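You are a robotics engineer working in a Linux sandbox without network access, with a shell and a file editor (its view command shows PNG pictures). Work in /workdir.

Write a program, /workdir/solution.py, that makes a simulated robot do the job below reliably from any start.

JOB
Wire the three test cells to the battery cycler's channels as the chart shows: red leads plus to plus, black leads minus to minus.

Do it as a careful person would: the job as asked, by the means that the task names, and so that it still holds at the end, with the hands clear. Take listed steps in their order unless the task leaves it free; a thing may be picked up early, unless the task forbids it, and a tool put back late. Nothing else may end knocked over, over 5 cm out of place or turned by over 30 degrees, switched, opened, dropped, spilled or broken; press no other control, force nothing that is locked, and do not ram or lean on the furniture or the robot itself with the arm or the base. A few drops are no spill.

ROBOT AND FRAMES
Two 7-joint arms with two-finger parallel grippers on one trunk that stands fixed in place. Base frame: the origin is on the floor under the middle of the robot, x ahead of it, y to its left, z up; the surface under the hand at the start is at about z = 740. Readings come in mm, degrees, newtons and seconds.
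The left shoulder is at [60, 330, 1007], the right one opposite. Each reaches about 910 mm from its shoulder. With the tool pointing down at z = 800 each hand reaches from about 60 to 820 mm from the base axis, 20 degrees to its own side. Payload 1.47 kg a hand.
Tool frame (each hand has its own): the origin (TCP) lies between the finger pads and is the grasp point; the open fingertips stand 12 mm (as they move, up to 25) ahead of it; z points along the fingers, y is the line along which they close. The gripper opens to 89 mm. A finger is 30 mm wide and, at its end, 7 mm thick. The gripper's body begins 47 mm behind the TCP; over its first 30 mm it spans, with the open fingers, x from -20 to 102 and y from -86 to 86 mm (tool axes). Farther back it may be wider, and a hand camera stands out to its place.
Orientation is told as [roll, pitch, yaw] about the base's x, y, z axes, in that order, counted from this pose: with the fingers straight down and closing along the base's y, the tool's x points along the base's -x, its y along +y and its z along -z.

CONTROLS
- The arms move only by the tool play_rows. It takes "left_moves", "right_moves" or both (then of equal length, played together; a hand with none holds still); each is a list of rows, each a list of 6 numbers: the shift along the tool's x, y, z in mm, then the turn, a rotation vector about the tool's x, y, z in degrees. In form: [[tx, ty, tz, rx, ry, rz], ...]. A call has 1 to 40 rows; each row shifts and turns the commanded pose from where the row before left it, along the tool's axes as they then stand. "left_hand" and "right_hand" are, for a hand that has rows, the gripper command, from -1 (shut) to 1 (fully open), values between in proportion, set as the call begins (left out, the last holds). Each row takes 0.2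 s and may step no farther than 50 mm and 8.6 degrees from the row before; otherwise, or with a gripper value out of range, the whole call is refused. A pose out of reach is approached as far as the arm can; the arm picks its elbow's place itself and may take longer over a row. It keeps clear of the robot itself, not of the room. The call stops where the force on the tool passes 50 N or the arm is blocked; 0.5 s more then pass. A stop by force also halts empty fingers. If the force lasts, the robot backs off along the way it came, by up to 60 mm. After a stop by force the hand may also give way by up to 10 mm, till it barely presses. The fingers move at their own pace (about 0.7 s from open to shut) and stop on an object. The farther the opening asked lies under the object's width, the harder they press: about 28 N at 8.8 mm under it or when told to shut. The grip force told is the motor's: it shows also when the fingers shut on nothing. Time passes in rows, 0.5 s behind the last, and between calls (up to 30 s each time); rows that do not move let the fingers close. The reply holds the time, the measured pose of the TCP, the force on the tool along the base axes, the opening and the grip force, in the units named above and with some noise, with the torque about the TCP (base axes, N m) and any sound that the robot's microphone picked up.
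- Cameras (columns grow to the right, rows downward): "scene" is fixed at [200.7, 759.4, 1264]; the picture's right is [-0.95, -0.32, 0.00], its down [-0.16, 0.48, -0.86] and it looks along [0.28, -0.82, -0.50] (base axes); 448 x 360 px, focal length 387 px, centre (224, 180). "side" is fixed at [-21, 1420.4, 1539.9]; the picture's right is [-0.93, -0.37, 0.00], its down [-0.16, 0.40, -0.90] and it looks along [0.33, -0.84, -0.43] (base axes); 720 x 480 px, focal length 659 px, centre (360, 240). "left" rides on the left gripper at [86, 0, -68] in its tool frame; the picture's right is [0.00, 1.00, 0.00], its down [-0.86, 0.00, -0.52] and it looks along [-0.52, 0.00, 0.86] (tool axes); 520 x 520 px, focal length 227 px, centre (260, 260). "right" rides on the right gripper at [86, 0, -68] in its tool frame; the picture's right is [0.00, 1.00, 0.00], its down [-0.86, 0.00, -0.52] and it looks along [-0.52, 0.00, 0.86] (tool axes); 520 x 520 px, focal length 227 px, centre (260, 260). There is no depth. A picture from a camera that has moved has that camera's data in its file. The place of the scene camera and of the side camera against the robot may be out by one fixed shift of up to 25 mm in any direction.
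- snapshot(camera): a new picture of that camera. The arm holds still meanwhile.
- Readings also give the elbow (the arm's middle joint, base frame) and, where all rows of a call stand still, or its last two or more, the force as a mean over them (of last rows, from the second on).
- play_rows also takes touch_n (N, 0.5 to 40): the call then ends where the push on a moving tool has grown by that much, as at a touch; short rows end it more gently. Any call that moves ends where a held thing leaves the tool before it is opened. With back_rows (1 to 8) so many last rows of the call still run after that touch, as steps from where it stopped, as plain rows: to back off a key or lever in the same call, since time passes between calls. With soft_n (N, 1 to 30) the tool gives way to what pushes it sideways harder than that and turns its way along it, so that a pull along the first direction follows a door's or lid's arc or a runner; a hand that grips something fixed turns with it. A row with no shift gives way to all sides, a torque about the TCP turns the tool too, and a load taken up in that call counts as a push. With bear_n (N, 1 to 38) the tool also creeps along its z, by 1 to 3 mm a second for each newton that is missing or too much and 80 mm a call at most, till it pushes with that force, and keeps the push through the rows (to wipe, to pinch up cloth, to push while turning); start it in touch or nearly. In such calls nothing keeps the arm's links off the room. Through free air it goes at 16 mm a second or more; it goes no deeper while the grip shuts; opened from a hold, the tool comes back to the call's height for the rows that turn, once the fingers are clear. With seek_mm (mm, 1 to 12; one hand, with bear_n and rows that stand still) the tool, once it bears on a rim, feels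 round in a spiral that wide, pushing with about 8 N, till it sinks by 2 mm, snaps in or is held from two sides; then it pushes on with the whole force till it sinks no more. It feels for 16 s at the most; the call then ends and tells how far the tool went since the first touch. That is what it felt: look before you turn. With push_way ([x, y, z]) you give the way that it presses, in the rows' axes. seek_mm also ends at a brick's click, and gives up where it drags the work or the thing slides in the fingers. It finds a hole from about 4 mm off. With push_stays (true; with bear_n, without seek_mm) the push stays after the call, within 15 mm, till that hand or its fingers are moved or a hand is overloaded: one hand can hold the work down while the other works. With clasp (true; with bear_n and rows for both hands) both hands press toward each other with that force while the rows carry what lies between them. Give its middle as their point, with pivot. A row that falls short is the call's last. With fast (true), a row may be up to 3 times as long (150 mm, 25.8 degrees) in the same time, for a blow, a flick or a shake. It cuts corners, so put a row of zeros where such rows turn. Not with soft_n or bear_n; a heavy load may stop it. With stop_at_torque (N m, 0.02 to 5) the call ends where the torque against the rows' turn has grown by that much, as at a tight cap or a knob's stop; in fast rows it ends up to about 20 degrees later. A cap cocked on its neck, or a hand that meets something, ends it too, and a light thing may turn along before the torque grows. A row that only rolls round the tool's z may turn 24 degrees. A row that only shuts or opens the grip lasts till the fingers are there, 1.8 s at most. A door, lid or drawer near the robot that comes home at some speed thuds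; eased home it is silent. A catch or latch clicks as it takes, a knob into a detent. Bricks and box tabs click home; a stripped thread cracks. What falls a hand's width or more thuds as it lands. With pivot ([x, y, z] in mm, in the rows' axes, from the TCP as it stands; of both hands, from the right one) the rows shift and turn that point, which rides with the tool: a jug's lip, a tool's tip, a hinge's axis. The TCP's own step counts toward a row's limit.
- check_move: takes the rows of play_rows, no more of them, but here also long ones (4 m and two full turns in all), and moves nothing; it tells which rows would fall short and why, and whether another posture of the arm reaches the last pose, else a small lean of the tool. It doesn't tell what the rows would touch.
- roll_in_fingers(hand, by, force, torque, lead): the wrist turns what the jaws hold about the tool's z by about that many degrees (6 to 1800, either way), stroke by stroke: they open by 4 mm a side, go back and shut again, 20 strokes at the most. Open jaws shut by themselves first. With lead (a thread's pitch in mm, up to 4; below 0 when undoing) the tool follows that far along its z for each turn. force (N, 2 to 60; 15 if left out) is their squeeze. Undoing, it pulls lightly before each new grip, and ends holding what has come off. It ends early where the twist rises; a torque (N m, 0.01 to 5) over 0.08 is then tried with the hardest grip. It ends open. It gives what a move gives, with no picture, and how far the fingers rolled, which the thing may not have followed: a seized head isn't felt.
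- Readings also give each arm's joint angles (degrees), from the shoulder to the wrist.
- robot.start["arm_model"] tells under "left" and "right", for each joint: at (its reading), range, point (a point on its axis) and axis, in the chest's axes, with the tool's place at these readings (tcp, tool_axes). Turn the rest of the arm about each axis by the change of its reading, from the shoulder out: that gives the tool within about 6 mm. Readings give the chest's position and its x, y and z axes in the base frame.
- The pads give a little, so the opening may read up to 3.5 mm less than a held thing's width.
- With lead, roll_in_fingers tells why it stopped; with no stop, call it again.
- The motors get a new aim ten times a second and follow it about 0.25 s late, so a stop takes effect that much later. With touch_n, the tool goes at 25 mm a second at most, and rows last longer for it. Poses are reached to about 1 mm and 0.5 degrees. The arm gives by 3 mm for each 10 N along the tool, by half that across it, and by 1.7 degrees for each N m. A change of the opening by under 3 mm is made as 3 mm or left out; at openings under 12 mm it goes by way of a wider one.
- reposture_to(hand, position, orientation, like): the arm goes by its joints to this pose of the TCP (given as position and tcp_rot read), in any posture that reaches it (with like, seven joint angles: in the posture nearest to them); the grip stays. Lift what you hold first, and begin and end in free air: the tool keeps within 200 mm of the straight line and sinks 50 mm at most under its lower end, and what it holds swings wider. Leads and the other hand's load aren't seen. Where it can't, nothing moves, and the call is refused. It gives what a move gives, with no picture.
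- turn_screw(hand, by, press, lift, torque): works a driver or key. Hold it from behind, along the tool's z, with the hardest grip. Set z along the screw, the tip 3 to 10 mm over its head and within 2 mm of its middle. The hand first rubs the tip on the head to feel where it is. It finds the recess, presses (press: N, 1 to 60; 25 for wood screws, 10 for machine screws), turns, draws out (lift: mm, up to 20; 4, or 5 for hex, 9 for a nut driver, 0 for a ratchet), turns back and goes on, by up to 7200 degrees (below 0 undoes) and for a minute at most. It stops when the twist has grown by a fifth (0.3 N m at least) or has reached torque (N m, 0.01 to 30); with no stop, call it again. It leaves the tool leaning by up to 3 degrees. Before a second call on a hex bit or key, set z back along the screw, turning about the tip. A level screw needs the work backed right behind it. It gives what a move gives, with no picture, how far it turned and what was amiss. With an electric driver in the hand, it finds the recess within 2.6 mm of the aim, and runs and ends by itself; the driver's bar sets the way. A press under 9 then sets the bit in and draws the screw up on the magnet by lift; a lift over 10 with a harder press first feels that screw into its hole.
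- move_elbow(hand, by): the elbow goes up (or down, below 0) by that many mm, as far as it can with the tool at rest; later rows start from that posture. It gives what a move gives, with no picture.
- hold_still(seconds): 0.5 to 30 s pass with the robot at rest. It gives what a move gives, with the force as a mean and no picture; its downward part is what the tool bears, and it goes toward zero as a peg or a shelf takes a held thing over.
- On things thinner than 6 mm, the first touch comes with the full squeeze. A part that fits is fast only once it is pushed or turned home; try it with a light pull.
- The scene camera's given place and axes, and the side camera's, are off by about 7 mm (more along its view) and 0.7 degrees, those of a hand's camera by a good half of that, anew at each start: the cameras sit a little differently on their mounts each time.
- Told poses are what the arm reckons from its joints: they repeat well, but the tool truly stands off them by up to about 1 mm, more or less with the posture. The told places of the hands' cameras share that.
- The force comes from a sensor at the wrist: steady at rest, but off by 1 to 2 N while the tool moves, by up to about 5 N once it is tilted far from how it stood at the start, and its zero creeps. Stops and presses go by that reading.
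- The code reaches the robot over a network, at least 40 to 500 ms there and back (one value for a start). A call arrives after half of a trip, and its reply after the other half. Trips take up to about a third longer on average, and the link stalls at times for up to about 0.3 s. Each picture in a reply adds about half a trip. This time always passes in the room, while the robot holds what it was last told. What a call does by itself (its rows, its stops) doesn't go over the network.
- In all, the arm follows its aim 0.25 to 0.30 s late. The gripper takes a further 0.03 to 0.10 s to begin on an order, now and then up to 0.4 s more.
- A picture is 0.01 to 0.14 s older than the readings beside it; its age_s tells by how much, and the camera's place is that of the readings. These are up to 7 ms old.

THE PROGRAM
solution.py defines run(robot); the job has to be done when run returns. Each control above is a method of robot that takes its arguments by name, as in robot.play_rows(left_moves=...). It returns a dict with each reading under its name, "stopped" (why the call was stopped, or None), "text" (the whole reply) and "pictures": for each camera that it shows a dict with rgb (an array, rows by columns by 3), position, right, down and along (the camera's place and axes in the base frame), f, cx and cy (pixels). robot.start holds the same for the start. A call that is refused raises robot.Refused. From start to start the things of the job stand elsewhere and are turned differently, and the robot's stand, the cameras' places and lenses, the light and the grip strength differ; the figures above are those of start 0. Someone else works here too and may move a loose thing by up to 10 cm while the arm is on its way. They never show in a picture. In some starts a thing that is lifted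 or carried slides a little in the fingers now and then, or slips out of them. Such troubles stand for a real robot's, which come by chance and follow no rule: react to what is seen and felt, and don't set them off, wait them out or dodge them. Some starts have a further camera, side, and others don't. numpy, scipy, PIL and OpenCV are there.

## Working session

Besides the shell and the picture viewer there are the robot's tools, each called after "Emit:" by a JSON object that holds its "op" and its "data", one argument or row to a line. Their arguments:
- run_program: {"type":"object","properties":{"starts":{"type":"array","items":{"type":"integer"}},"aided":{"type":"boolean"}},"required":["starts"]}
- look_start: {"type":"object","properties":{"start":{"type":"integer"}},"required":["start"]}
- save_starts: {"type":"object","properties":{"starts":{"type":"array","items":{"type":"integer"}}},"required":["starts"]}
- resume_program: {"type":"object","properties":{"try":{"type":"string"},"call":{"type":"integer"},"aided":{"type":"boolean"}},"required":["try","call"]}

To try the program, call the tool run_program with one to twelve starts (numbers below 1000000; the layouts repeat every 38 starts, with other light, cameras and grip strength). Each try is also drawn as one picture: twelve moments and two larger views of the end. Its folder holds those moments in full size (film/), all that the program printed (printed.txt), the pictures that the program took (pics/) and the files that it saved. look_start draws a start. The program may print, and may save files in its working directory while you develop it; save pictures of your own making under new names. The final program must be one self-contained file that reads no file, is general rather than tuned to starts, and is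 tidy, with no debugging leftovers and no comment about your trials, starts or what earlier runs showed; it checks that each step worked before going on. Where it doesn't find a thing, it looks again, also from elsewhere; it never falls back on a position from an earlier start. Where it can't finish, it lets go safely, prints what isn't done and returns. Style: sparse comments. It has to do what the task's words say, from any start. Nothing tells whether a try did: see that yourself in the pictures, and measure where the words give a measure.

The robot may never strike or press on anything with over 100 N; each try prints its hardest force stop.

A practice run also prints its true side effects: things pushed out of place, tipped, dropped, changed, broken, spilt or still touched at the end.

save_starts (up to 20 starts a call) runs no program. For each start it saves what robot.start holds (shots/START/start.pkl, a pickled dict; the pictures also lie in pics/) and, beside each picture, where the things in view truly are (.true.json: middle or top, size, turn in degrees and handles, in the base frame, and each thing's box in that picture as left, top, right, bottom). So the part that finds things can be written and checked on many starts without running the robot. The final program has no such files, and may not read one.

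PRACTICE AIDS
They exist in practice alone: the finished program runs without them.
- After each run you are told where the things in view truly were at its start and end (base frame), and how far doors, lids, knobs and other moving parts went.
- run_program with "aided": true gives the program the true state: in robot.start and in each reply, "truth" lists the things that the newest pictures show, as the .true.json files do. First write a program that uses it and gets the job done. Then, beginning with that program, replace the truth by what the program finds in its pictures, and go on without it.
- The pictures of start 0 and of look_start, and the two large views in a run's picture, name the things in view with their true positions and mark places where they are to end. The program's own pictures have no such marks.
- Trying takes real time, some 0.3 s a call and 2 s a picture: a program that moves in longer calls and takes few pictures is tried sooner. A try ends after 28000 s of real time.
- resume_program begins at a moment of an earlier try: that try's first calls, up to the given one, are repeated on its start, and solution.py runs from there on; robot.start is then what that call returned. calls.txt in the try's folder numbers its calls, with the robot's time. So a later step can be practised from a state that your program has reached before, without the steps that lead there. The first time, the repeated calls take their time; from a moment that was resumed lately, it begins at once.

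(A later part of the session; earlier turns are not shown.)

```bash
cd /workdir; cat dev/p1_vision.py
```

```text
"""Wires the test cells to the cycler's channels as the chart shows.

Lengths are in mm, angles in degrees, forces in N; places are in the base frame.
"""
import contextlib
import itertools

import cv2
import numpy as np
from scipy import ndimage
from scipy.optimize import least_squares, linear_sum_assignment
from scipy.spatial.transform import Rotation

UP = np.array([0.0, 0.0, 1.0])
TABLE_Z = 740.0
SOCKET_Z = 790.0
SOCKET_PITCH = 38.0
DISC_RADIUS = 9.4
RING_RADIUS = 2.85
PLUG_Z = TABLE_Z + 6.5
FINGERTIP_ROW = 288
CHART_LEAN = np.radians(30.0)
RED, BLACK = "red", "black"

BARREL_WIDTH = 12.7
PIN_TIP = 35.0
CORD_LENGTH = 450.0
GRIP_BACK = 4.0
BOOT_END = 27.0
TRACE_STEP = 5.0
PIN_LANE = (18, 42, 9)

GRASP_Z = TABLE_Z + 26.2
CARRY_Z = TABLE_Z + 110.0
HOVER_Z = TABLE_Z + 140.0
LOOKOUT_Z = TABLE_Z + 190.0
ARM_REACH = 700.0
OPENING = 20.0
FULLY_OPEN = 89.0
GUARD = 6.0
AIM_HIGH = 0.7
MAX_FAILURES = 9

# The left arm's resting pose; the right arm's is its mirror image, with the same joint angles.
HOME_PLACE, HOME_YAW = np.array([540.0, 400.0, 960.0]), 40.0
HOME_JOINTS = np.array([-86.0, 27.0, 88.0, 114.0, -29.0, 68.0, -127.0])


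def heading(yaw):
    return np.array([np.cos(np.radians(yaw)), np.sin(np.radians(yaw)), 0.0])


def yaw_of(vector):
    return float(np.degrees(np.arctan2(vector[1], vector[0])))


def wrap(angle):
    return (angle + 180.0) % 360.0 - 180.0


def tool_axes(roll=0.0, pitch=0.0, yaw=0.0):
    return Rotation.from_euler("xyz", [roll, pitch, yaw], degrees=True).as_matrix() @ np.diag([-1.0, 1.0, -1.0])


def turned(rotation_vector):
    return Rotation.from_rotvec(rotation_vector, degrees=True).as_matrix()


def redness(rgb):
    return (rgb[..., 0] - rgb[..., 1:].max(-1)) / (rgb.max(-1) + 10.0)


def warmth(rgb):
    return np.log((rgb[..., 0] + 5.0) / (rgb[..., 2] + 5.0))


class Camera:
    """Where a hand's camera sits in the tool frame: as told, plus a measured correction."""

    def __init__(self, picture, position, axes):
        self.offset = axes.T @ (picture["position"] - position)
        told = axes.T @ np.column_stack([picture["right"], picture["down"], picture["along"]])
        self.axes = Rotation.from_matrix(told).as_matrix()
        self.f = picture["f"]
        self.centre = np.array([picture["cx"], picture["cy"]]) - 0.5
        self.correction = np.zeros(6)

    def mount(self):
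        return self.offset + self.axes @ self.correction[:3], self.axes @ turned(self.correction[3:])


class View:
    """A hand camera's picture, with the tool's pose and opening when it was taken."""

    def __init__(self, rgb, camera, position, axes, width):
        self.rgb = np.asarray(rgb, np.float32)
        self.camera, self.position, self.axes, self.width = camera, position, axes, width

    def eye(self):
        offset, axes = self.camera.mount()
        return self.position + self.axes @ offset, self.axes @ axes

    def project(self, points):
        origin, axes = self.eye()
        local = (np.asarray(points) - origin) @ axes
        return self.camera.f * local[..., :2] / np.maximum(local[..., 2:], 1e-3) + self.camera.centre

    def sample(self, points, image=None, outside=np.nan):
        image = self.rgb if image is None else image
        uv = np.clip(self.project(points), -9.0, 9999.0).astype(np.float32)
        flat = uv.reshape(-1, 2)
        padded = np.pad(flat, ((0, -len(flat) % 1024), (0, 0))).reshape(-1, 1024, 2)
        values = cv2.remap(image, padded, None, cv2.INTER_LINEAR, borderValue=(outside,) * 4)
        return values.reshape(-1, *image.shape[2:])[:len(flat)].reshape(uv.shape[:-1] + image.shape[2:])


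# ---------------------------------------------------------------- sockets

class Panel:
    """A box's row of sockets: plus, minus, plus, ... from the left; yaw points into the box."""

    def __init__(self, count, pose):
        self.count, self.pose = count, np.array(pose, float)

    @property
    def yaw(self):
        return self.pose[3]

    def point(self, right, up=0.0, out=0.0):
        right, up, out = (np.asarray(a, float)[..., None] for a in (right, up, out))
        return self.pose[:3] + right * heading(self.yaw - 90) + up * UP - out * heading(self.yaw)

    def offset(self, index):
        return (index - (self.count - 1) / 2) * SOCKET_PITCH

    def socket(self, index):
        return self.point(self.offset(index))

    def covers(self, points, margin=0.0):
        """Whether places lie within the box, or behind it."""
        offsets = points - self.pose[:3]
        half_width = self.count * SOCKET_PITCH / 2 + 20.0
        return (offsets @ heading(self.yaw) > -margin) & (np.abs(offsets @ heading(self.yaw + 90)) < half_width + margin)


def disc_scores(view, centres, yaw):
    """How much each place looks like the middle of a red, and of a black, disc on a light face."""
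    turn = np.radians([0, 50, 130, 180, 225, 270, 315])
    ring = np.cos(turn)[:, None] * heading(yaw - 90) + np.sin(turn)[:, None] * UP
    inner = view.sample(centres[..., None, :] + 0.65 * DISC_RADIUS * ring)
    outer = view.sample(centres[..., None, :] + 1.4 * DISC_RADIUS * ring)
    contrast = (outer[..., 1] - inner[..., 1]) / (outer[..., 1].mean(-1, keepdims=True) + 10.0)
    score = np.nan_to_num((contrast.mean(-1) + contrast.min(-1)) / 2).clip(0)
    red = np.nan_to_num(redness(inner).mean(-1) / 0.3).clip(0, 1)
    return score * red, score * (1 - red)


def find_panels(view):
    """The left holder, the cycler and the right holder, or None unless all three show."""
    step, corner = 2.0, np.array([400.0, -650.0])
    xs, ys = np.meshgrid(np.arange(corner[0], 850, step), np.arange(corner[1], 650, step), indexing="ij")
    maps = disc_scores(view, np.dstack([xs, ys, np.full_like(xs, SOCKET_Z)]), 0.0)
    maps = [ndimage.grey_dilation(m, size=3) for m in maps]
    peaks = np.argwhere((maps[0] == ndimage.maximum_filter(maps[0], 9)) & (maps[0] > 0.15))
    seeds = peaks[np.argsort(-maps[0][tuple(peaks.T)])[:400]] * step + corner
    panels = []
    for count in (8, 4, 4):
        best = (0.0, None)
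        for yaw, scale, first in itertools.product(range(-36, 37, 2), (0.96, 0.98, 1.0, 1.02, 1.04), (0, 2)):
            along = (np.arange(count) - first) * SOCKET_PITCH * scale
            places = seeds[:, None] + along[:, None] * heading(yaw - 90)[:2]
            cells = ((places - corner) / step).T
            score = np.mean([ndimage.map_coordinates(maps[i % 2], cells[:, i], order=1) for i in range(count)], 0)
            if len(score) and score.max() > best[0]:
                best = (score.max(), [*places[score.argmax()].mean(0), SOCKET_Z, yaw])
        if best[0] < 0.25:
            return None
        panels.append(Panel(count, best[1]))
        across = (np.dstack([xs, ys]) - panels[-1].pose[:2]) @ heading(panels[-1].yaw - 90)[:2]
        for m in maps:
            m[np.abs(across) < (count + 1) * SOCKET_PITCH / 2] = 0
    panels.sort(key=lambda p: -p.pose[1])
    return panels if panels[1].count == 8 else None


def measure_socket(view, panel, index, reach):
    """The pixel of a socket's middle, from its disc's rim, or None if too little of it shows."""
    centre = np.array([panel.offset(index), 0.0])
    sight = view.eye()[0] - panel.socket(index)
    distance = np.linalg.norm(sight)
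    if distance > 480 or -sight @ heading(panel.yaw) < 0.35 * distance:
        return None
    if reach > 2:
        right, up = np.meshgrid(*[np.arange(-reach, reach + 0.1, 1.0)] * 2)
        score = disc_scores(view, panel.point(centre[0] + right, up), panel.yaw)[index % 2]
        score = cv2.GaussianBlur(score, (0, 0), 1.5)
        if score.max() < 0.2:
            return None
        centre += [right.flat[score.argmax()], up.flat[score.argmax()]]
    turn = np.linspace(0, 2 * np.pi, 48, endpoint=False)
    rays = np.column_stack([np.cos(turn), np.sin(turn)])
    radii = DISC_RADIUS + np.arange(-3.5, 3.51, 0.25)
    for _ in range(3):
        spots = centre + rays[:, None] * radii[:, None]
        colours = view.sample(panel.point(spots[..., 0], spots[..., 1]))
        green = colours[..., 1]
        inner, outer = green[:, :5].mean(1), green[:, -5:].mean(1)
        light = np.percentile(np.nan_to_num(outer), 75)
        good = (outer > 0.8 * light) & (inner < 0.7 * outer)
        good &= (redness(colours[:, :5]).mean(1) > 0.2) == (index % 2 == 0)
        if good.sum() < 28:
            return None
        share = (outer[good, None] - green[good]) / (outer - inner)[good, None]
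        rim = radii[0] - 0.125 + 0.25 * share.sum(1) - DISC_RADIUS
        design = np.column_stack([rays[good], np.ones(good.sum())])
        keep = np.ones(len(rim), bool)
        for limit in (1.5, 0.8, 0.5):
            fit = np.linalg.lstsq(design[keep], rim[keep], rcond=None)[0]
            keep = np.abs(rim - design @ fit) < limit
            if keep.sum() < 26:
                return None
        centre = centre + fit[:2]
    if abs(fit[2]) > 1.2:
        return None
    return view.project(panel.point(*centre))


def socket_sightings(views, panels, reach):
    sightings = []
    for view, panel in itertools.product(views, panels):
        found = {i: measure_socket(view, panel, i, reach) for i in range(panel.count)}
        found = {i: uv for i, uv in found.items() if uv is not None}
        if found:
            sightings.append((view, panel, np.array(list(found)), np.array(list(found.values()))))
    return sightings


def calibrate(camera, views, panels):
    """Fits the camera's mount and the panels to the sockets seen; returns the median miss in pixels."""
    prior = np.concatenate([np.zeros(6)] + [p.pose for p in panels])
    spread = np.array([5, 5, 10, 0.5, 0.5, 0.5] + [30, 30, 0.5, 10] * len(panels))

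    def misses(x):
        camera.correction = x[:6].copy()
        for k, panel in enumerate(panels):
            panel.pose = x[6 + 4 * k:10 + 4 * k].copy()
        pixels = [(view.project(panel.socket(i)) - uv).ravel() for view, panel, i, uv in sightings]
        return np.concatenate(pixels + [0.15 * (x - prior) / spread])

    x = prior.copy()
    x[:6] = camera.correction
    for reach in (16, 8, 0):
        sightings = socket_sightings(views, panels, reach)
        if sum(len(s[2]) for s in sightings) < 12:
            return np.inf
        x = least_squares(misses, x, loss="soft_l1", f_scale=0.3, x_scale=spread).x
        left = misses(x)[:-len(x)]
    return float(np.median(np.abs(left)))


def refit(panel, view, indices):
    """Corrects a panel's place from these of its sockets; returns the ones that showed."""
    prior = panel.pose.copy()

    def misses(x):
        panel.pose = prior + [x[0], x[1], 0.0, x[2]]
        pixels = view.project(panel.socket(np.array(list(found)))) - list(found.values())
        return np.r_[pixels.ravel(), 0.3 * x / [10.0, 10.0, 1.0]]

    for reach in (12, 0):
        found = {i: measure_socket(view, panel, i, reach) for i in indices}
        found = {i: uv for i, uv in found.items() if uv is not None}
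        if not found or np.abs(misses(least_squares(misses, np.zeros(3), loss="soft_l1", f_scale=0.5).x)).max() > 2:
            panel.pose = prior
            return []
    return list(found)


def find_bore(view, panel, index):
    """Where a socket is, from a close view of its metal ring, or None unless that shows near its place."""
    turn = np.radians(np.arange(0, 360, 22.5))
    rays = np.cos(turn)[:, None] * heading(panel.yaw - 90) + np.sin(turn)[:, None] * UP
    right, out = np.meshgrid(*[np.arange(-8, 8.1, 0.2)] * 2)
    centres = panel.point(panel.offset(index) + right, 0.0, out)
    hole, ring, disc = (view.sample(centres[..., None, :] + (RING_RADIUS + more) * rays, outside=0) for more in (-1.4, 0, 1.5))
    score = np.log((ring[..., 1] + 5) / (np.maximum(hole, disc)[..., 1] + 5)).clip(-0.2, 0.5).mean(-1)
    best = score > score.max() - 0.03
    if score.max() > 0.22 and (redness(disc[best]).mean() > 0.2) == (index % 2 == 0):
        return centres[best].mean(0)
    return None


def looks_empty(view, panel, index):
    """Whether the light face shows where the barrel of a plug in this socket would hide it."""
    middle, beside = (view.sample(panel.point(panel.offset(index) + np.c_[aside], 0.0, np.arange(8, 13)))[..., 1]
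                      for aside in (np.arange(-5, 6), [-14, 14]))
    return np.percentile(middle, 35) > 0.76 * np.percentile(beside, 75)


def table_end(view, sign):
    """How far to the left (sign 1) or right (-1) the table top shows; a wall may stand just beyond."""
    xs, ys = np.meshgrid(np.arange(300, 800, 5.0), np.arange(250, 1000, 5.0))
    points = np.dstack([xs, sign * ys, np.full_like(xs, TABLE_Z)])
    tint = warmth(view.sample(points))
    below = np.linalg.norm((points - view.eye()[0])[..., :2], axis=-1) < 90
    bare = np.abs(tint - np.nanmedian(tint[below])) < 0.12
    return ys[bare.sum(1) >= 12, 0].max(initial=0.0)
```

```bash
cd /workdir; cat dev/p2_plugs.py dev/p2b_chart.py
```

```text
# ---------------------------------------------------------------- plugs

class Plug:
    """A plug lying on the table: the middle of its barrel, and the way its pin points."""

    def __init__(self, colour, centre, yaw, score=1.0):
        self.colour, self.centre, self.yaw, self.score = colour, np.array([*centre[:2], PLUG_Z]), wrap(yaw), score
        self.lead, self.tried = None, []

    def point(self, ahead, left=0.0):
        ahead, left = (np.asarray(a, float)[..., None] for a in (ahead, left))
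        return self.centre + ahead * heading(self.yaw) + left * heading(self.yaw + 90)


def gap(a, b):
    return float(np.linalg.norm((a - b)[..., :2]))


def distinct(plugs):
    """The best sighting of each plug, best first."""
    kept = []
    for plug in sorted(plugs, key=lambda p: -p.score):
        if all(np.linalg.norm(other.point([-12, 0, 12]) - plug.centre, axis=1).min() > 10 for other in kept):
            kept.append(plug)
    return kept


def plug_pattern():
    """Points on and round a plug, as (ahead, left), with their weights for its colour and for metal."""
    barrel = np.arange(-15.5, 16, 2.2)
    parts = [(barrel, [-5, -2.5, 0, 2.5, 5], 0.9, 0.0),
             (barrel, [-10, -8, 8, 10], -0.35, 0.0),
             ([19, 21, 23], [-5.5, -3.5, 3.5, 5.5], -0.25, 0.0),
             ([20, 23, 26, 29, 32], [0], 0.0, 0.3),
             ([26, 29, 32], [-5, 5], 0.0, -0.3),
             ([-19, -21, -23], [-2, 0, 2], 0.2, 0.0),
             ([-26, -29, -32], [0], 0.1, 0.0),
             ([-21, -24, -27, -30], [-6, 6], -0.3, 0.0)]
    return np.array([[a, b, *np.divide(weights, len(ahead) * len(left))]
                     for ahead, left, *weights in parts for a in ahead for b in left])


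class TableMap:
    """The table round a view's camera from straight above, at 1 mm a cell: where red and black things are."""

    def __init__(self, view, panels, reach=240):
        self.view = view
        self.corner = view.eye()[0][:2] - reach
        cells = np.stack(np.meshgrid(*[np.arange(2 * reach)] * 2, indexing="ij"), -1)
        self.points = points = np.dstack([cells + self.corner, np.full(cells.shape[:2], PLUG_Z)])
        rgb = view.sample(points)
        self.boxes = np.any([panel.covers(points, margin=2.0) for panel in panels], 0)
        self.seen = ~np.isnan(rgb[..., 0]) & (view.project(points)[..., 1] < FINGERTIP_ROW) & ~self.boxes
        rgb[~self.seen] = 0
        rgb = cv2.GaussianBlur(rgb, (0, 0), 0.6)
        shade = rgb[..., 1:].mean(-1) + 5.0
        usual = np.median(shade[self.seen] if self.seen.any() else 5.0)
        table = ndimage.grey_closing(ndimage.median_filter(np.where(self.boxes, 0.85 * usual, shade), 5), size=43)
        tint, yellow = warmth(rgb), np.log((rgb[..., 1] + 5) / (rgb[..., 2] + 5))
        for image in (tint, yellow):
            image -= np.median(image[self.seen] if self.seen.any() else 0)
        self.bare = self.seen & (np.abs(tint) < 0.15)
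        dark = (0.62 - shade / table + tint.clip(0, 0.22)) / 0.2
        self.solid = np.maximum(dark, (redness(rgb) - 0.25) / 0.1).clip(0, 1) * self.seen
        self.metal = (yellow / 0.08).clip(0, 1) * (1 - self.solid) * self.seen
        red = ((redness(rgb) - 0.08) / 0.17).clip(0, 1)
        self.maps = {RED: self.solid * red, BLACK: self.solid * (1 - red)}
        self.clutter = None

    def at(self, image, points):
        cells = np.moveaxis(np.asarray(points)[..., :2] - self.corner, -1, 0)
        return ndimage.map_coordinates(image, cells, output=np.float32, order=1)

    def extend(self, other):
        """Fills in what only another map shows."""
        new = ~self.seen & (other.at(other.seen, self.points) > 0.99)
        for mine, theirs in zip((self.solid, *self.maps.values()), (other.solid, *other.maps.values())):
            mine[new] = other.at(theirs, self.points[new])
        self.seen |= new

    def best_fits(self, colour, centres, yaws):
        """For each centre, the best score of the plug pattern and its yaw."""
        pattern = plug_pattern()
        points = centres[:, None, None] + [pattern[:, :2] @ [heading(yaw)[:2], heading(yaw + 90)[:2]] for yaw in yaws]
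        scores = sum(self.at(image, points[:, :, weights != 0]) @ weights[weights != 0]
                     for image, weights in zip((self.maps[colour], self.metal), pattern[:, 2:].T)) - 0.5
        return scores.max(1), np.asarray(yaws)[scores.argmax(1)]

    def plugs(self):
        found = []
        for colour, image in self.maps.items():
            thick = ndimage.uniform_filter(image, 7)[::3, ::3] > 0.8
            seeds = (np.argwhere(thick) * 3 + self.corner)[:3000]
            scores, yaws = self.best_fits(colour, seeds, np.arange(0, 360, 12.0))
            while len(seeds) and scores.max() > 0.35:
                centre, yaw = seeds[scores.argmax()], yaws[scores.argmax()]
                scores[np.linalg.norm(seeds - centre, axis=1) < 8] = 0
                for step in (1.0, 0.4):
                    near = centre + step * np.array(list(itertools.product(range(-3, 4), repeat=2)))
                    score, turn = self.best_fits(colour, near, yaw + 2 * step * np.arange(-4, 5))
                    best = score > score.max() - 0.01
                    centre, yaw = near[best].mean(0), turn[best].mean()
                found.append(Plug(colour, centre, yaw, score.max()))
        found = [plug for plug in found if self.at(self.solid, plug.point(*np.mgrid[-14:15, -4:5])).mean() > 0.86]
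        return [plug for plug in distinct(found) if plug.score > 0.4 and self.shows(plug)]

    def shows(self, plug):
        """Whether a plug there would lie on the table and show whole, too steeply for its shadow to blur its outline."""
        sight = plug.centre - self.view.eye()[0]
        steep = abs(sight @ heading(plug.yaw + 90)) < -0.6 * sight[2] and np.linalg.norm(sight[:2]) < -0.85 * sight[2]
        sides = [plug.point(*np.mgrid[-30:31:2, side:side + 30:2]) for side in (-38, 8)]
        bare, box = (self.at(image, sides).mean((1, 2)) for image in (self.bare, self.boxes))
        on_table = min(*bare + box, bare.mean()) > 0.25 and self.at(self.boxes, plug.point([0, PIN_TIP - 8])).max() < 0.5
        whole = self.at(self.seen | self.boxes, plug.point([-32, -32, 20, 20], [-8, 8, -8, 8])).min() > 0.9
        return steep and on_table and whole

    def cord(self, plug):
        """The plug's cord as far as it shows, traced back from the plug as (point, yaw toward the plug)."""
        point, yaw, path = plug.point(-BOOT_END), plug.yaw, []
        turns = np.arange(-24.0, 25.0, 3.0)
        for _ in range(int(CORD_LENGTH / 2 / TRACE_STEP)):
            rays = point - np.array([heading(yaw + turn) for turn in turns])[:, None] * np.arange(3.0, 14.0)[:, None]
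            beside = 2.0 * np.array([heading(yaw + turn + 90) for turn in turns])[:, None]
            own = (2 * self.at(self.maps[plug.colour], rays) + self.at(self.solid, rays + beside)
                   + self.at(self.solid, rays - beside) + self.at(self.solid, rays)).mean(1) / 5
            if own.max() < 0.25:
                break
            yaw += turns[np.argmax(own - 0.1 * (turns / 24) ** 2)]
            point = point - TRACE_STEP * heading(yaw)
            if np.linalg.norm(point - plug.centre) < 30:
                break
            path.append((point, yaw))
        return path

    def draw(self, image, points, thickness, value):
        cells = np.rint(np.asarray(points)[:, 1::-1] - self.corner[::-1]).astype(np.int32)
        cv2.polylines(image, [cells], False, value, thickness)

    def mark_clutter(self, plug, others, filled):
        """Marks where a finger coming down might meet anything but this plug and its own cord.

        One picture doesn't tell a cord's height, so near filled sockets it counts at every height it may hang at.
        """
        foreign = (self.solid > 0.6).astype(np.uint8)
        self.draw(foreign, [plug.point(-BOOT_END), *[point for point, _ in self.cord(plug)]], 11, 0)
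        foreign |= self.solid - self.maps[plug.colour] > 0.6
        self.draw(foreign, plug.point([-13, 9]), 22, 0)
        self.draw(foreign, plug.point([-BOOT_END, 32]), 11, 0)
        foreign = cv2.morphologyEx(foreign, cv2.MORPH_OPEN, np.ones((2, 2), np.uint8)).astype(np.float32)
        clutter, eye = foreign.copy(), self.view.eye()[0]
        for other in others:
            self.draw(foreign, other.point([-22, 24]), 18, 0)
        hanging = np.zeros(foreign.shape, np.uint8)
        for socket in filled:
            self.draw(hanging, socket.point([0, 60]), 330, 1)
        for z in np.arange(PLUG_Z + 7, SOCKET_Z, 7):
            scale = (eye[2] - z) / (eye[2] - PLUG_Z)
            shift = (1 - scale) * (eye[:2] - self.corner)[::-1]
            raised = cv2.warpAffine(foreign, np.column_stack([scale * np.eye(2), shift]), foreign.shape)
            clutter = np.maximum(clutter, raised * hanging)
        for other in others:
            self.draw(clutter, other.point([-BOOT_END, 34]), 5, 1)
        for socket in filled:
            self.draw(clutter, socket.point([0, 25]), 44, 1)
            self.draw(clutter, socket.point([0, 60]), 8, 1)
        self.clutter = clutter

    def overlap(self, places, yaw, area, unseen=0.0):
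        """The square mm of clutter in a (rear, front, half width) area set at each place; what isn't seen may count too."""
        rear, front, half = area
        spots = np.mgrid[rear:front + 0.1:2, -half:half + 0.1:2].reshape(2, -1).T
        points = np.asarray(places)[..., None, :] + spots @ [heading(yaw), heading(yaw + 90)]
        return 4 * np.maximum(self.at(self.clutter, points), unseen and unseen * (1 - self.at(self.seen, points))).sum(-1)


class Hold:
    """A way to take a plug, or its cord `arc` behind it, where that runs at the yaw `along`; the hand is turned by `skew`."""

    def __init__(self, plug, place, along, skew, arc=0.0):
        self.plug, self.place, self.yaw, self.skew, self.arc = plug, place, along + skew, skew, arc
        self.ahead = (place - plug.centre) @ heading(plug.yaw)
        self.flip = 180.0 * (abs(skew) > 90)
        slant = abs(np.tan(np.radians(skew)))
        self.opening = (14.0 if arc else OPENING) + 30 * slant
        self.drawback = (20 + arc / 6 if arc else abs(self.ahead + GRIP_BACK) / 2) + 12 * slant + self.flip / 30

    def blockage(self, table):
        """The clutter under the open fingers, and more where this hold has been tried already."""
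        repeats = sum(gap(self.place, place) < (20 if self.arc else 7) for place in self.plug.tried)
        return table.overlap(self.place, self.yaw, (-16, 16, self.opening / 2 + 9), unseen=0.5) + 60 * repeats

    def suits_plugging(self):
        return not self.arc and abs(self.skew) <= 20 and GRIP_BACK - 1 < -self.ahead < 12

    def draws(self):
        """Ways to draw the plug with this hold, as (where the hand goes, its turn, the plug afterwards)."""
        plug, yaw = self.plug, wrap(self.yaw - self.flip)
        for way, length in itertools.product(range(0, 360, 15), (28, 40, 55, 75, 100, 140)):
            goal = self.place + length * heading(way)
            if not self.arc:
                new_yaw = np.clip(yaw, -12, 12)
                yield goal, new_yaw - yaw, Plug(plug.colour, goal - self.ahead * heading(new_yaw), new_yaw)
            elif gap(goal, plug.centre) > self.arc + 35:
                new_yaw = yaw_of(plug.centre - goal)
                yield goal, 0.0, Plug(plug.colour, goal + self.arc * heading(new_yaw), new_yaw)


# ---------------------------------------------------------------- chart

CELLS, CHANNELS = "ABCD", "1234"
GLYPHS = """
.+####.. .####+.. ..+##+.. .#####.. ...+#+.. ..+##+.. ..+##+.. ..+###+.
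.+####+. .#####+. .######. .######. ..+###.. .######. .#####+. ..+###+.
.+####+. .##++##. .##++##. .##++##. ..####.. .##++##. .##++##. ..####+.
.+####+. .##.+##. .##..##. .##..##. ...+##.. .##..##. .++.+##. ..#####.
.+####+. .##++##. .##..##. .##..##. ...+##.. .++.+##. ....###. .+#+###.
.##+##+. .#####+. .##..++. .##..##. ...+##.. ....##+. ...+##+. .+#+###.
.##++#+. .#####+. .##..... .##..##. ...+##.. ...+##.. ...+##+. .##.+##.
.##++##. .##++##. .##..... .##..##. ...+##.. ..+##+.. ....+##. .##.+##.
.##++##. .##..##. .##..##. .##..##. ...+##.. ..##+... .++..##. +##+###.
.######. .##..##. .##..##. .##..##. ...+##.. .+##.... +##..##+ +######+
+######+ .##++##. .##++##. .##++##. ...+##.. .##+.... +##++##. +######+
+##++##+ .#####+. .######. .######. ...+##.. .######. .######. ....###.
+#+..+#+ .####+.. ..+##+.. .#####.. ...+##.. .######. ..+##+.. ....+#+.
"""


def glyph_likeness(glyph, name):
    place = (CELLS + CHANNELS).index(name)
    art = [[".+#".index(mark) for mark in line.split()[place]] for line in GLYPHS.strip().splitlines()]
    return np.corrcoef(glyph.ravel(), np.ravel(art))[0, 1]


def read_glyph(ink, names):
    """The rightmost letter or digit in a strip of ink, or None unless it is plain which it is."""
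    labels, _ = ndimage.label(ink > 0.5)
    boxes = [box for box in ndimage.find_objects(labels) if 0.45 < (box[0].stop - box[0].start) / len(ink) < 0.8]
    if not boxes:
        return None
    rows, columns = max(boxes, key=lambda box: box[1].stop)
    height = rows.stop - rows.start
    middle = ((columns.start + columns.stop - 1) / 2, (rows.start + rows.stop - 1) / 2)
    glyph = cv2.getRectSubPix(ink, (round(0.62 * height), height), middle)
    glyph = cv2.resize(glyph, (8, 13), interpolation=cv2.INTER_AREA)
    (second, _), (best, name) = sorted((glyph_likeness(glyph, name), name) for name in names)[-2:]
    return name if best > 0.8 and best - second > 0.02 else None


def read_chart(view, cycler):
    """The chart's wired rows that can be read, as (cell, channel); each row is found by its red line."""
    up, right = np.meshgrid(np.arange(340, -40, -1.0), np.arange(-380, 380, 1.0), indexing="ij")
    foot = np.array([cycler.pose[0] + 200, cycler.pose[1], TABLE_Z])
    slope = np.sin(CHART_LEAN) * heading(0) + np.cos(CHART_LEAN) * UP
    rgb = view.sample(foot + up[..., None] * slope + right[..., None] * heading(-90), outside=0)
    paper = cv2.morphologyEx(cv2.GaussianBlur(rgb, (0, 0), 1.5), cv2.MORPH_CLOSE, np.ones((25, 25)))
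    shade = (rgb + 5) / (paper + 5)
    labels, _ = ndimage.label(ndimage.uniform_filter(shade[..., 0] - shade[..., 1], (1, 3)) > 0.09)
    wiring = []
    for label, (rows, columns) in enumerate(ndimage.find_objects(labels), 1):
        if not (55 < columns.stop - columns.start < 130 and rows.stop - rows.start < 25):
            continue
        y, x = np.nonzero(labels == label)
        slant, half = np.polyfit(x, y, 1)[0], (x.max() - x.min()) / 2
        row = []
        for names, first in ((CELLS, -3.3), (CHANNELS, 2.3)):
            down, along = np.meshgrid(np.arange(-0.35, 0.8, 0.02), first + np.arange(0, 1.6, 0.02), indexing="ij")
            places = [y.mean() + half * (down + slant * along), x.mean() + half * along]
            ink = 1 - ndimage.map_coordinates(shade[..., 1], places, order=1, cval=1.0)
            row.append(read_glyph((ink / max(np.percentile(ink, 97), 0.3)).astype(np.float32), names))
        if all(row):
            wiring.append(tuple(row))
    return wiring
```

```bash
cd /workdir; cat dev/p3_motion.py dev/p4_plan.py dev/dbg.py
```

```text
# ---------------------------------------------------------------- arms

class Trouble(Exception):
    """A step didn't work."""


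class Lost(Trouble):
    """A thing wasn't found anywhere."""


def at_height(place, z):
    return np.array([place[0], place[1], z])


def down(yaw):
    return np.array([0.0, 0.0, yaw])


class Linkage:
    """An arm's joints, to foresee the postures that rows lead to: the arm follows them with the least joint motion."""

    def __init__(self, model, chest):
        self.model = {name: np.array(value, float) for name, value in model.items()}
        self.points, self.tcp = self.model["point"] + chest, self.model["tcp"] + chest

    def pose(self, joints):
        """The tool's place and axes, their Jacobian (per m), and the forearm's end at the elbow."""
        turn, shift, axes, points = np.eye(3), np.zeros(3), [], []
        for axis, point, angle in zip(self.model["axis"], self.points, np.radians(joints - self.model["at"])):
            axes.append(turn @ axis)
            points.append(turn @ point + shift)
            turn = turn @ cv2.Rodrigues(axis * angle)[0]
            shift = points[-1] - turn @ point
        tcp = turn @ self.tcp + shift
        jacobian = np.hstack([np.cross(axes, tcp - points) / 1000, axes]).T
        return tcp, turn @ self.model["tool_axes"].T, jacobian, points[4] + axes[4] * ((points[3] - points[4]) @ axes[4])

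    def follow(self, joints, poses):
        """The joints after going straight through these (position, angles), and the elbow's way; None if it falls short."""
        low, high = self.model["range"].T
        elbows = []
        for start, end in zip(poses, poses[1:]):
            start, end = np.concatenate(start), np.concatenate(end)
            for goal in np.linspace(start, end, int(np.abs((end - start) / [25, 25, 25, 6, 6, 6]).max()) + 2):
                goal_axes = tool_axes(*goal[3:])
                for _ in range(8):
                    tcp, axes, jacobian, elbow = self.pose(joints)
                    miss = np.r_[(goal[:3] - tcp) / 1000, cv2.Rodrigues(goal_axes @ axes.T)[0].ravel()]
                    if np.abs(miss).max() < 0.002:
                        break
                    for _ in range(2):
                        step = np.degrees(jacobian.T @ np.linalg.solve(jacobian @ jacobian.T + 1e-5 * np.eye(6), miss))
                        jacobian = jacobian * ~((joints <= low) & (step < 0) | (joints >= high) & (step > 0))
                    joints = np.clip(joints + step.clip(-15, 15), low, high)
                else:
                    return None
                elbows.append(elbow)
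        return joints, np.array(elbows)


class Arm:
    """One arm. Rows add to the commanded pose, so that pose is kept as `aim` and `aim_angles`."""

    def __init__(self, robot, side):
        self.robot, self.side, self.reply = robot, side, robot.start
        self.sign = 1 if side == "left" else -1
        self.linkage = Linkage(robot.start["arm_model"][side], robot.start["chest position"])
        self.home = (HOME_PLACE * [1, self.sign, 1], down(self.sign * HOME_YAW))
        self.room = HOME_PLACE[1] + 130.0
        self.camera = None
        self.aim, self.aim_angles = self.read("position"), self.read("tcp_rot")

    def read(self, name):
        return np.array(self.reply[f"{self.side}_{name}"], float)

    @property
    def position(self):
        return self.read("position")

    @property
    def angles(self):
        return self.aim_angles + wrap(self.read("tcp_rot") - self.aim_angles)

    @property
    def axes(self):
        return tool_axes(*self.angles)

    @property
    def width(self):
        return float(self.read("width"))

    def stretch(self, places):
        return np.linalg.norm((np.asarray(places) - self.linkage.points[0])[..., :2], axis=-1)

    def wrist_yaw(self, yaw):
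        """The same yaw, counted the way this wrist can turn to it."""
        return self.sign * ((self.sign * yaw + 90.0) % 360.0 - 90.0)

    @staticmethod
    def rows(start, start_angles, position, angles, step, turn_step):
        way, turn = position - start, angles - start_angles
        count = int(max(np.linalg.norm(way) / step, np.abs(turn).sum() / turn_step)) + 1
        axes = [tool_axes(*start_angles + turn * i / count) for i in range(count + 1)]
        return [[*(now.T @ way / count).tolist(), *Rotation.from_matrix(now.T @ then).as_rotvec(degrees=True).tolist()]
                for now, then in zip(axes, axes[1:])]

    def move(self, position, angles=None, via=(), step=40.0, width=None, **options):
        """Goes to a pose in straight legs, turning on the first; returns whether it got there without a stop."""
        angles = self.aim_angles if angles is None else np.array(angles, float)
        poses = [(self.aim, self.aim_angles)] + [(np.array(place, float), angles) for place in (*via, position)]
        rows = [row for start, end in zip(poses, poses[1:]) for row in self.rows(*start, *end, step, 7.5)]
        if width is not None:
            options[f"{self.side}_hand"] = float(np.clip(2 * width / FULLY_OPEN - 1, -1, 1))
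        for first in range(0, len(rows), 40):
            self.reply = self.robot.play_rows(**{f"{self.side}_moves": rows[first:first + 40]}, **options)
            watch(self) #DBG
            if self.reply["stopped"] or "out of reach" in self.reply["text"]:
                self.aim_angles = (self.aim_angles + angles) / 2
                self.relax()
                return False
        self.aim, self.aim_angles = poses[-1]
        return True

    def relax(self):
        """Counts the next move from the measured pose."""
        self.aim, self.aim_angles = self.position, self.angles

    def foresee(self, *poses, from_home=False):
        """The joints after these (position, angles), or None if the arm would fall short or leave its room at the side."""
        joints, start = (HOME_JOINTS, self.home) if from_home else (self.read("joint angles"), (self.aim, self.aim_angles))
        if all(self.sign * position[1] + 110 < self.room for position, _ in poses):
            way = self.linkage.follow(joints, [start, *poses])
            if way and (self.sign * way[1][:, 1]).max() + 15 < self.room:
                return way[0]
        return None

    def reaches(self, *poses):
        if self.foresee(*poses) is None:
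            return False
        poses = [(self.aim, self.aim_angles), *poses]
        rows = [row for start, end in zip(poses, poses[1:]) for row in self.rows(*start, *end, 1000.0, 90.0)]
        return "fall short" not in self.robot.check_move(**{f"{self.side}_moves": rows})["text"]

    def go_home(self):
        """Goes to the resting pose and posture, which undoes any winding of the joints."""
        self.rise(LOOKOUT_Z)
        if np.abs(self.read("joint angles") - HOME_JOINTS).max() < 5:
            return
        for _ in range(2):
            try:
                self.reply = self.robot.reposture_to(hand=self.side, position=self.home[0].tolist(),
                                                     orientation=self.home[1].tolist(), like=HOME_JOINTS.tolist())
                self.aim_angles = self.home[1]
                self.relax()
                say(self, 'home') #DBG
                return
            except self.robot.Refused:
                note('REFUSED home') #DBG
                self.move(*self.home)

    def travel(self, position, angles, width=FULLY_OPEN):
        """Takes the empty hand to a pose, by way of home unless the direct way ends in much the same posture."""
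        self.rise(HOVER_Z)
        goal = (np.array(position, float), np.array(angles, float))
        direct, usual = self.foresee(goal), self.foresee(goal, from_home=True)
        if direct is None and usual is None:
            note('NO WAY', *goal) #DBG
            return False
        if usual is not None and (direct is None or np.abs(direct - usual).max() > 20):
            self.go_home()
        return self.move(*goal, width=width)

    def grip(self, width):
        self.move(self.aim, width=width)
        return self.width

    def rise(self, z):
        if self.aim[2] < z - 5:
            self.move(at_height(self.aim, z))

    def lower(self, position, angles=None):
        """Goes down to a place or till it touches something, the last of the way slowly."""
        if self.aim[2] > position[2] + 6:
            self.move(position + 5 * UP, angles, touch_n=4.0)
        self.move(position, angles, step=1.5, touch_n=4.0)

    def look(self):
        self.reply = self.robot.hold_still(seconds=0.5)
        picture = self.robot.snapshot(camera=self.side)["pictures"][self.side]
        self.camera = self.camera or Camera(picture, self.position, self.axes)
        return View(picture["rgb"], self.camera, self.position, self.axes, self.width)


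# ---------------------------------------------------------------- leads and their order

class Socket:
    def __init__(self, panel, index, name):
        self.panel, self.index, self.name = panel, index, name
        self.plug, self.failures = None, 0

    def point(self, out=0.0):
        return self.panel.point(self.panel.offset(self.index), 0.0, out)


class Lead:
    """Two plugs on one cord, and the two sockets that they are to join."""

    def __init__(self, plugs, sockets):
        self.plugs = sorted(plugs, key=lambda plug: plug.centre[1])
        self.sockets = sorted(sockets, key=lambda socket: socket.point()[1])
        self.bend = np.mean([plug.point(-CORD_LENGTH / 2) for plug in plugs], 0)
        for plug in plugs:
            plug.lead = self

    @property
    def loose(self):
        return [plug for plug in self.plugs if all(socket.plug is not plug for socket in self.sockets)]

    def cord_after(self, socket, other_end):
        """Roughly how the cord will run once one plug is in this socket; other_end is a plug or a socket."""
        near = socket.point([44, 95])
        far = other_end.point([95, 44] if isinstance(other_end, Socket) else [-78, -BOOT_END])
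        bends = np.linspace((near[1] + far[0]) / 2, self.bend, 20)
        lengths = np.linalg.norm(bends - near[1], axis=1) + np.linalg.norm(bends - far[0], axis=1)
        corners = [*near, bends[np.abs(lengths + 102 - CORD_LENGTH).argmin()], *far]
        return np.concatenate([np.linspace(a, b, 12) for a, b in zip(corners, corners[1:])])[:, :2]

    def step_costs(self, plug, socket, second, plugs):
        """The effort of putting the first or second end in, and the risk to each of these plugs if it lies loose then."""
        i, j = self.plugs.index(plug), self.sockets.index(socket)
        other, crossed = self.plugs[1 - i], i != j
        centres = np.array([each.centre[:2] for each in plugs])
        cord = self.cord_after(socket, self.sockets[1 - j] if second else other)
        gaps = np.linalg.norm(centres[:, None] - cord, axis=2)
        gaps[plugs.index(other), len(cord) // 2:] = np.inf
        risks, effort = 1 / (1 + (gaps.min(1) / 28) ** 4), gap(socket.point(17), plug.centre) / 600
        if second:
            # A cord that is pulled nearly straight sweeps the table, the more so with a loop from crossed ends.
            right, left = (each.point(60)[1] for each in self.sockets)
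            between = (np.minimum(centres[:, 1] - right, left - centres[:, 1]) / 30 + 0.5).clip(0, 1)
            risks += between * 2 * ((left - right) / CORD_LENGTH) ** 2 * (1 + crossed)
        else:
            effort += max(gap(socket.point(17), other.centre) - 150, 0) / 60 + 0.3 * crossed
        return effort, dict(zip(plugs, risks))


def pair_up(plugs):
    """Splits plugs of one colour into the pairs that lie closest side by side."""
    def cost(order):
        return sum(np.linalg.norm(a.point([0, -60]) - b.point([0, -60])) for a, b in zip(order[::2], order[1::2]))

    best = min(itertools.permutations(plugs), key=cost)
    return sorted(zip(best[::2], best[1::2]), key=lambda pair: pair[0].centre[1] + pair[1].centre[1])


def next_step(leads):
    """The (plug, socket) to join next, so that as few cords as possible come to lie over loose plugs or sweep them along."""
    plugs = [plug for lead in leads for plug in lead.plugs]
    steps = [(plug, socket, (other, opposite), second, *lead.step_costs(plug, socket, second, plugs))
             for lead in leads for plug, other in itertools.permutations(lead.plugs)
             for socket, opposite in itertools.permutations(lead.sockets) for second in (False, True)]
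    done = frozenset((socket.plug, socket) for lead in leads for socket in lead.sockets if socket.plug)
    beam, choice = {done: (0.0, None)}, None
    while beam:
        choice, following = min(beam.values(), key=lambda entry: entry[0])[1], {}
        for state, (cost, first) in beam.items():
            used = {thing for pair in state for thing in pair}
            for plug, socket, mate, second, effort, risks in steps:
                if plug in used or socket in used or socket.failures >= MAX_FAILURES or (mate in state) != second:
                    continue
                total = cost + effort + sum(risk for other, risk in risks.items() if other not in used and other is not plug)
                total += 0.0 if first else 5.0 * (socket.failures // 3)
                if total < following.get(state | {(plug, socket)}, (np.inf,))[0]:
                    following[state | {(plug, socket)}] = (total, first or (plug, socket))
        beam = dict(sorted(following.items(), key=lambda item: item[1][0])[:400])
    return choice

# ---- development hooks
import pickle as _pk, sys as _sys
np.set_printoptions(precision=1, suppress=True, linewidth=200)
LOG, SCENES, TEXT = [], [], []
_look = Arm.look
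def _look2(self, *a, **k):
    v = _look(self, *a, **k)
    tag = _sys._getframe(1).f_code.co_name
    if tag == 'look_down': tag = _sys._getframe(2).f_code.co_name
    LOG.append(dict(side=self.side, rgb=v.rgb.astype(np.uint8), position=v.position, axes=v.axes, width=v.width, cam=self.camera.__dict__, t=self.reply['time_s'], truth=self.reply.get('truth'), tag=tag))
    note('[pic %d %s %s t=%.0f]' % (len(LOG) - 1, self.side, tag, self.reply['time_s']))
    return v
Arm.look = _look2
def note(*a):
    TEXT.append(' '.join(str(np.round(x, 1)) if isinstance(x, (float, np.ndarray)) else str(x) for x in a))
def say(a, tag=''):
    r = a.reply; h = a.side
    note(tag, r['time_s'], h[0], r[h + '_position'], r[h + '_tcp_rot'], 'F', r[h + '_contact_force'], 'M', r[h + '_moment'], 'w', r[h + '_width'], r[h + '_gripper_force'], *[l[:150] for l in r['text'].split('\n') if not l.startswith(('left_', 'right_', 'chest', 'time_s')) and 'allow a turn' not in l])
def scene(robot):
    SCENES.append(robot.snapshot(camera='scene')['pictures']['scene']['rgb'])
def dump(extra=None):
    _pk.dump((LOG, extra), open('log.pkl', 'wb'))
    _pk.dump(SCENES, open('scenes.pkl', 'wb'))
    open('notes.txt', 'w').write('\n'.join(TEXT) + '\n')
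def keep(table, plug, hold, goal, after):
    rgb = np.nan_to_num(table.view.sample(table.points))
    far = table.seen & ((rgb.sum(-1) == 0) | (table.view.project(table.points)[..., 1] >= FINGERTIP_ROW))
    rgb[far] = (130 - 110 * table.solid[far, None]) * [1, 1.1, 1.2] + table.maps[RED][far, None] * [200, 0, 0]
    rgb[..., 1] += 60 * table.clutter
    rgb = np.ascontiguousarray(rgb.clip(0, 255).astype(np.uint8))
    h = Plug(RED, hold.place, hold.yaw); w = hold.opening / 2 + 7
    table.draw(rgb, h.point(np.array([-15, 15, 15, -15, -15]), np.array([w, w, -w, -w, w])), 1, (255, 255, 0))
    table.draw(rgb, [hold.place, goal], 1, (255, 255, 0))
    table.draw(rgb, after.point([-17, 35]), 2, (0, 255, 255))
    c = table.cord(plug)
    if c: table.draw(rgb, [plug.point(20)] + [p for p, _ in c], 1, (255, 255, 255))
    i, j = (plug.centre[:2] - table.corner).astype(int)
    im = np.pad(rgb, ((300, 300), (300, 300), (0, 0)))[i + 70:i + 380, j + 170:j + 430][::-1, ::-1].copy()
    cv2.putText(im, str(len(LOG) - 1), (2, 14), 0, .5, (255, 255, 0), 1)
    SCENES.append(im)
def final(job):
    dump([p.pose for p in job.panels])
    print('shifts', sum(t.startswith('SHIFT') for t in TEXT), 'alarms', sum(t.startswith(('ALARM', 'NO WAY', 'REFUSED')) for t in TEXT), 'bad', sum(t.startswith('BAD') for t in TEXT), 'pics', len(LOG), 'margin', round(MARGIN[0]))
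MARGIN = [999.0]
def watch(a):
    t = a.reply['text']
    m = a.room - a.sign * a.linkage.pose(a.read('joint angles'))[3][1]
    if a.room > HOME_PLACE[1] + 131: MARGIN[0] = min(MARGIN[0], m)
    if 'leant' in t or 'out of reach' in t or 'blocked' in t:
        say(a, 'ALARM ' + str(a.read('joint angles').round()))
```

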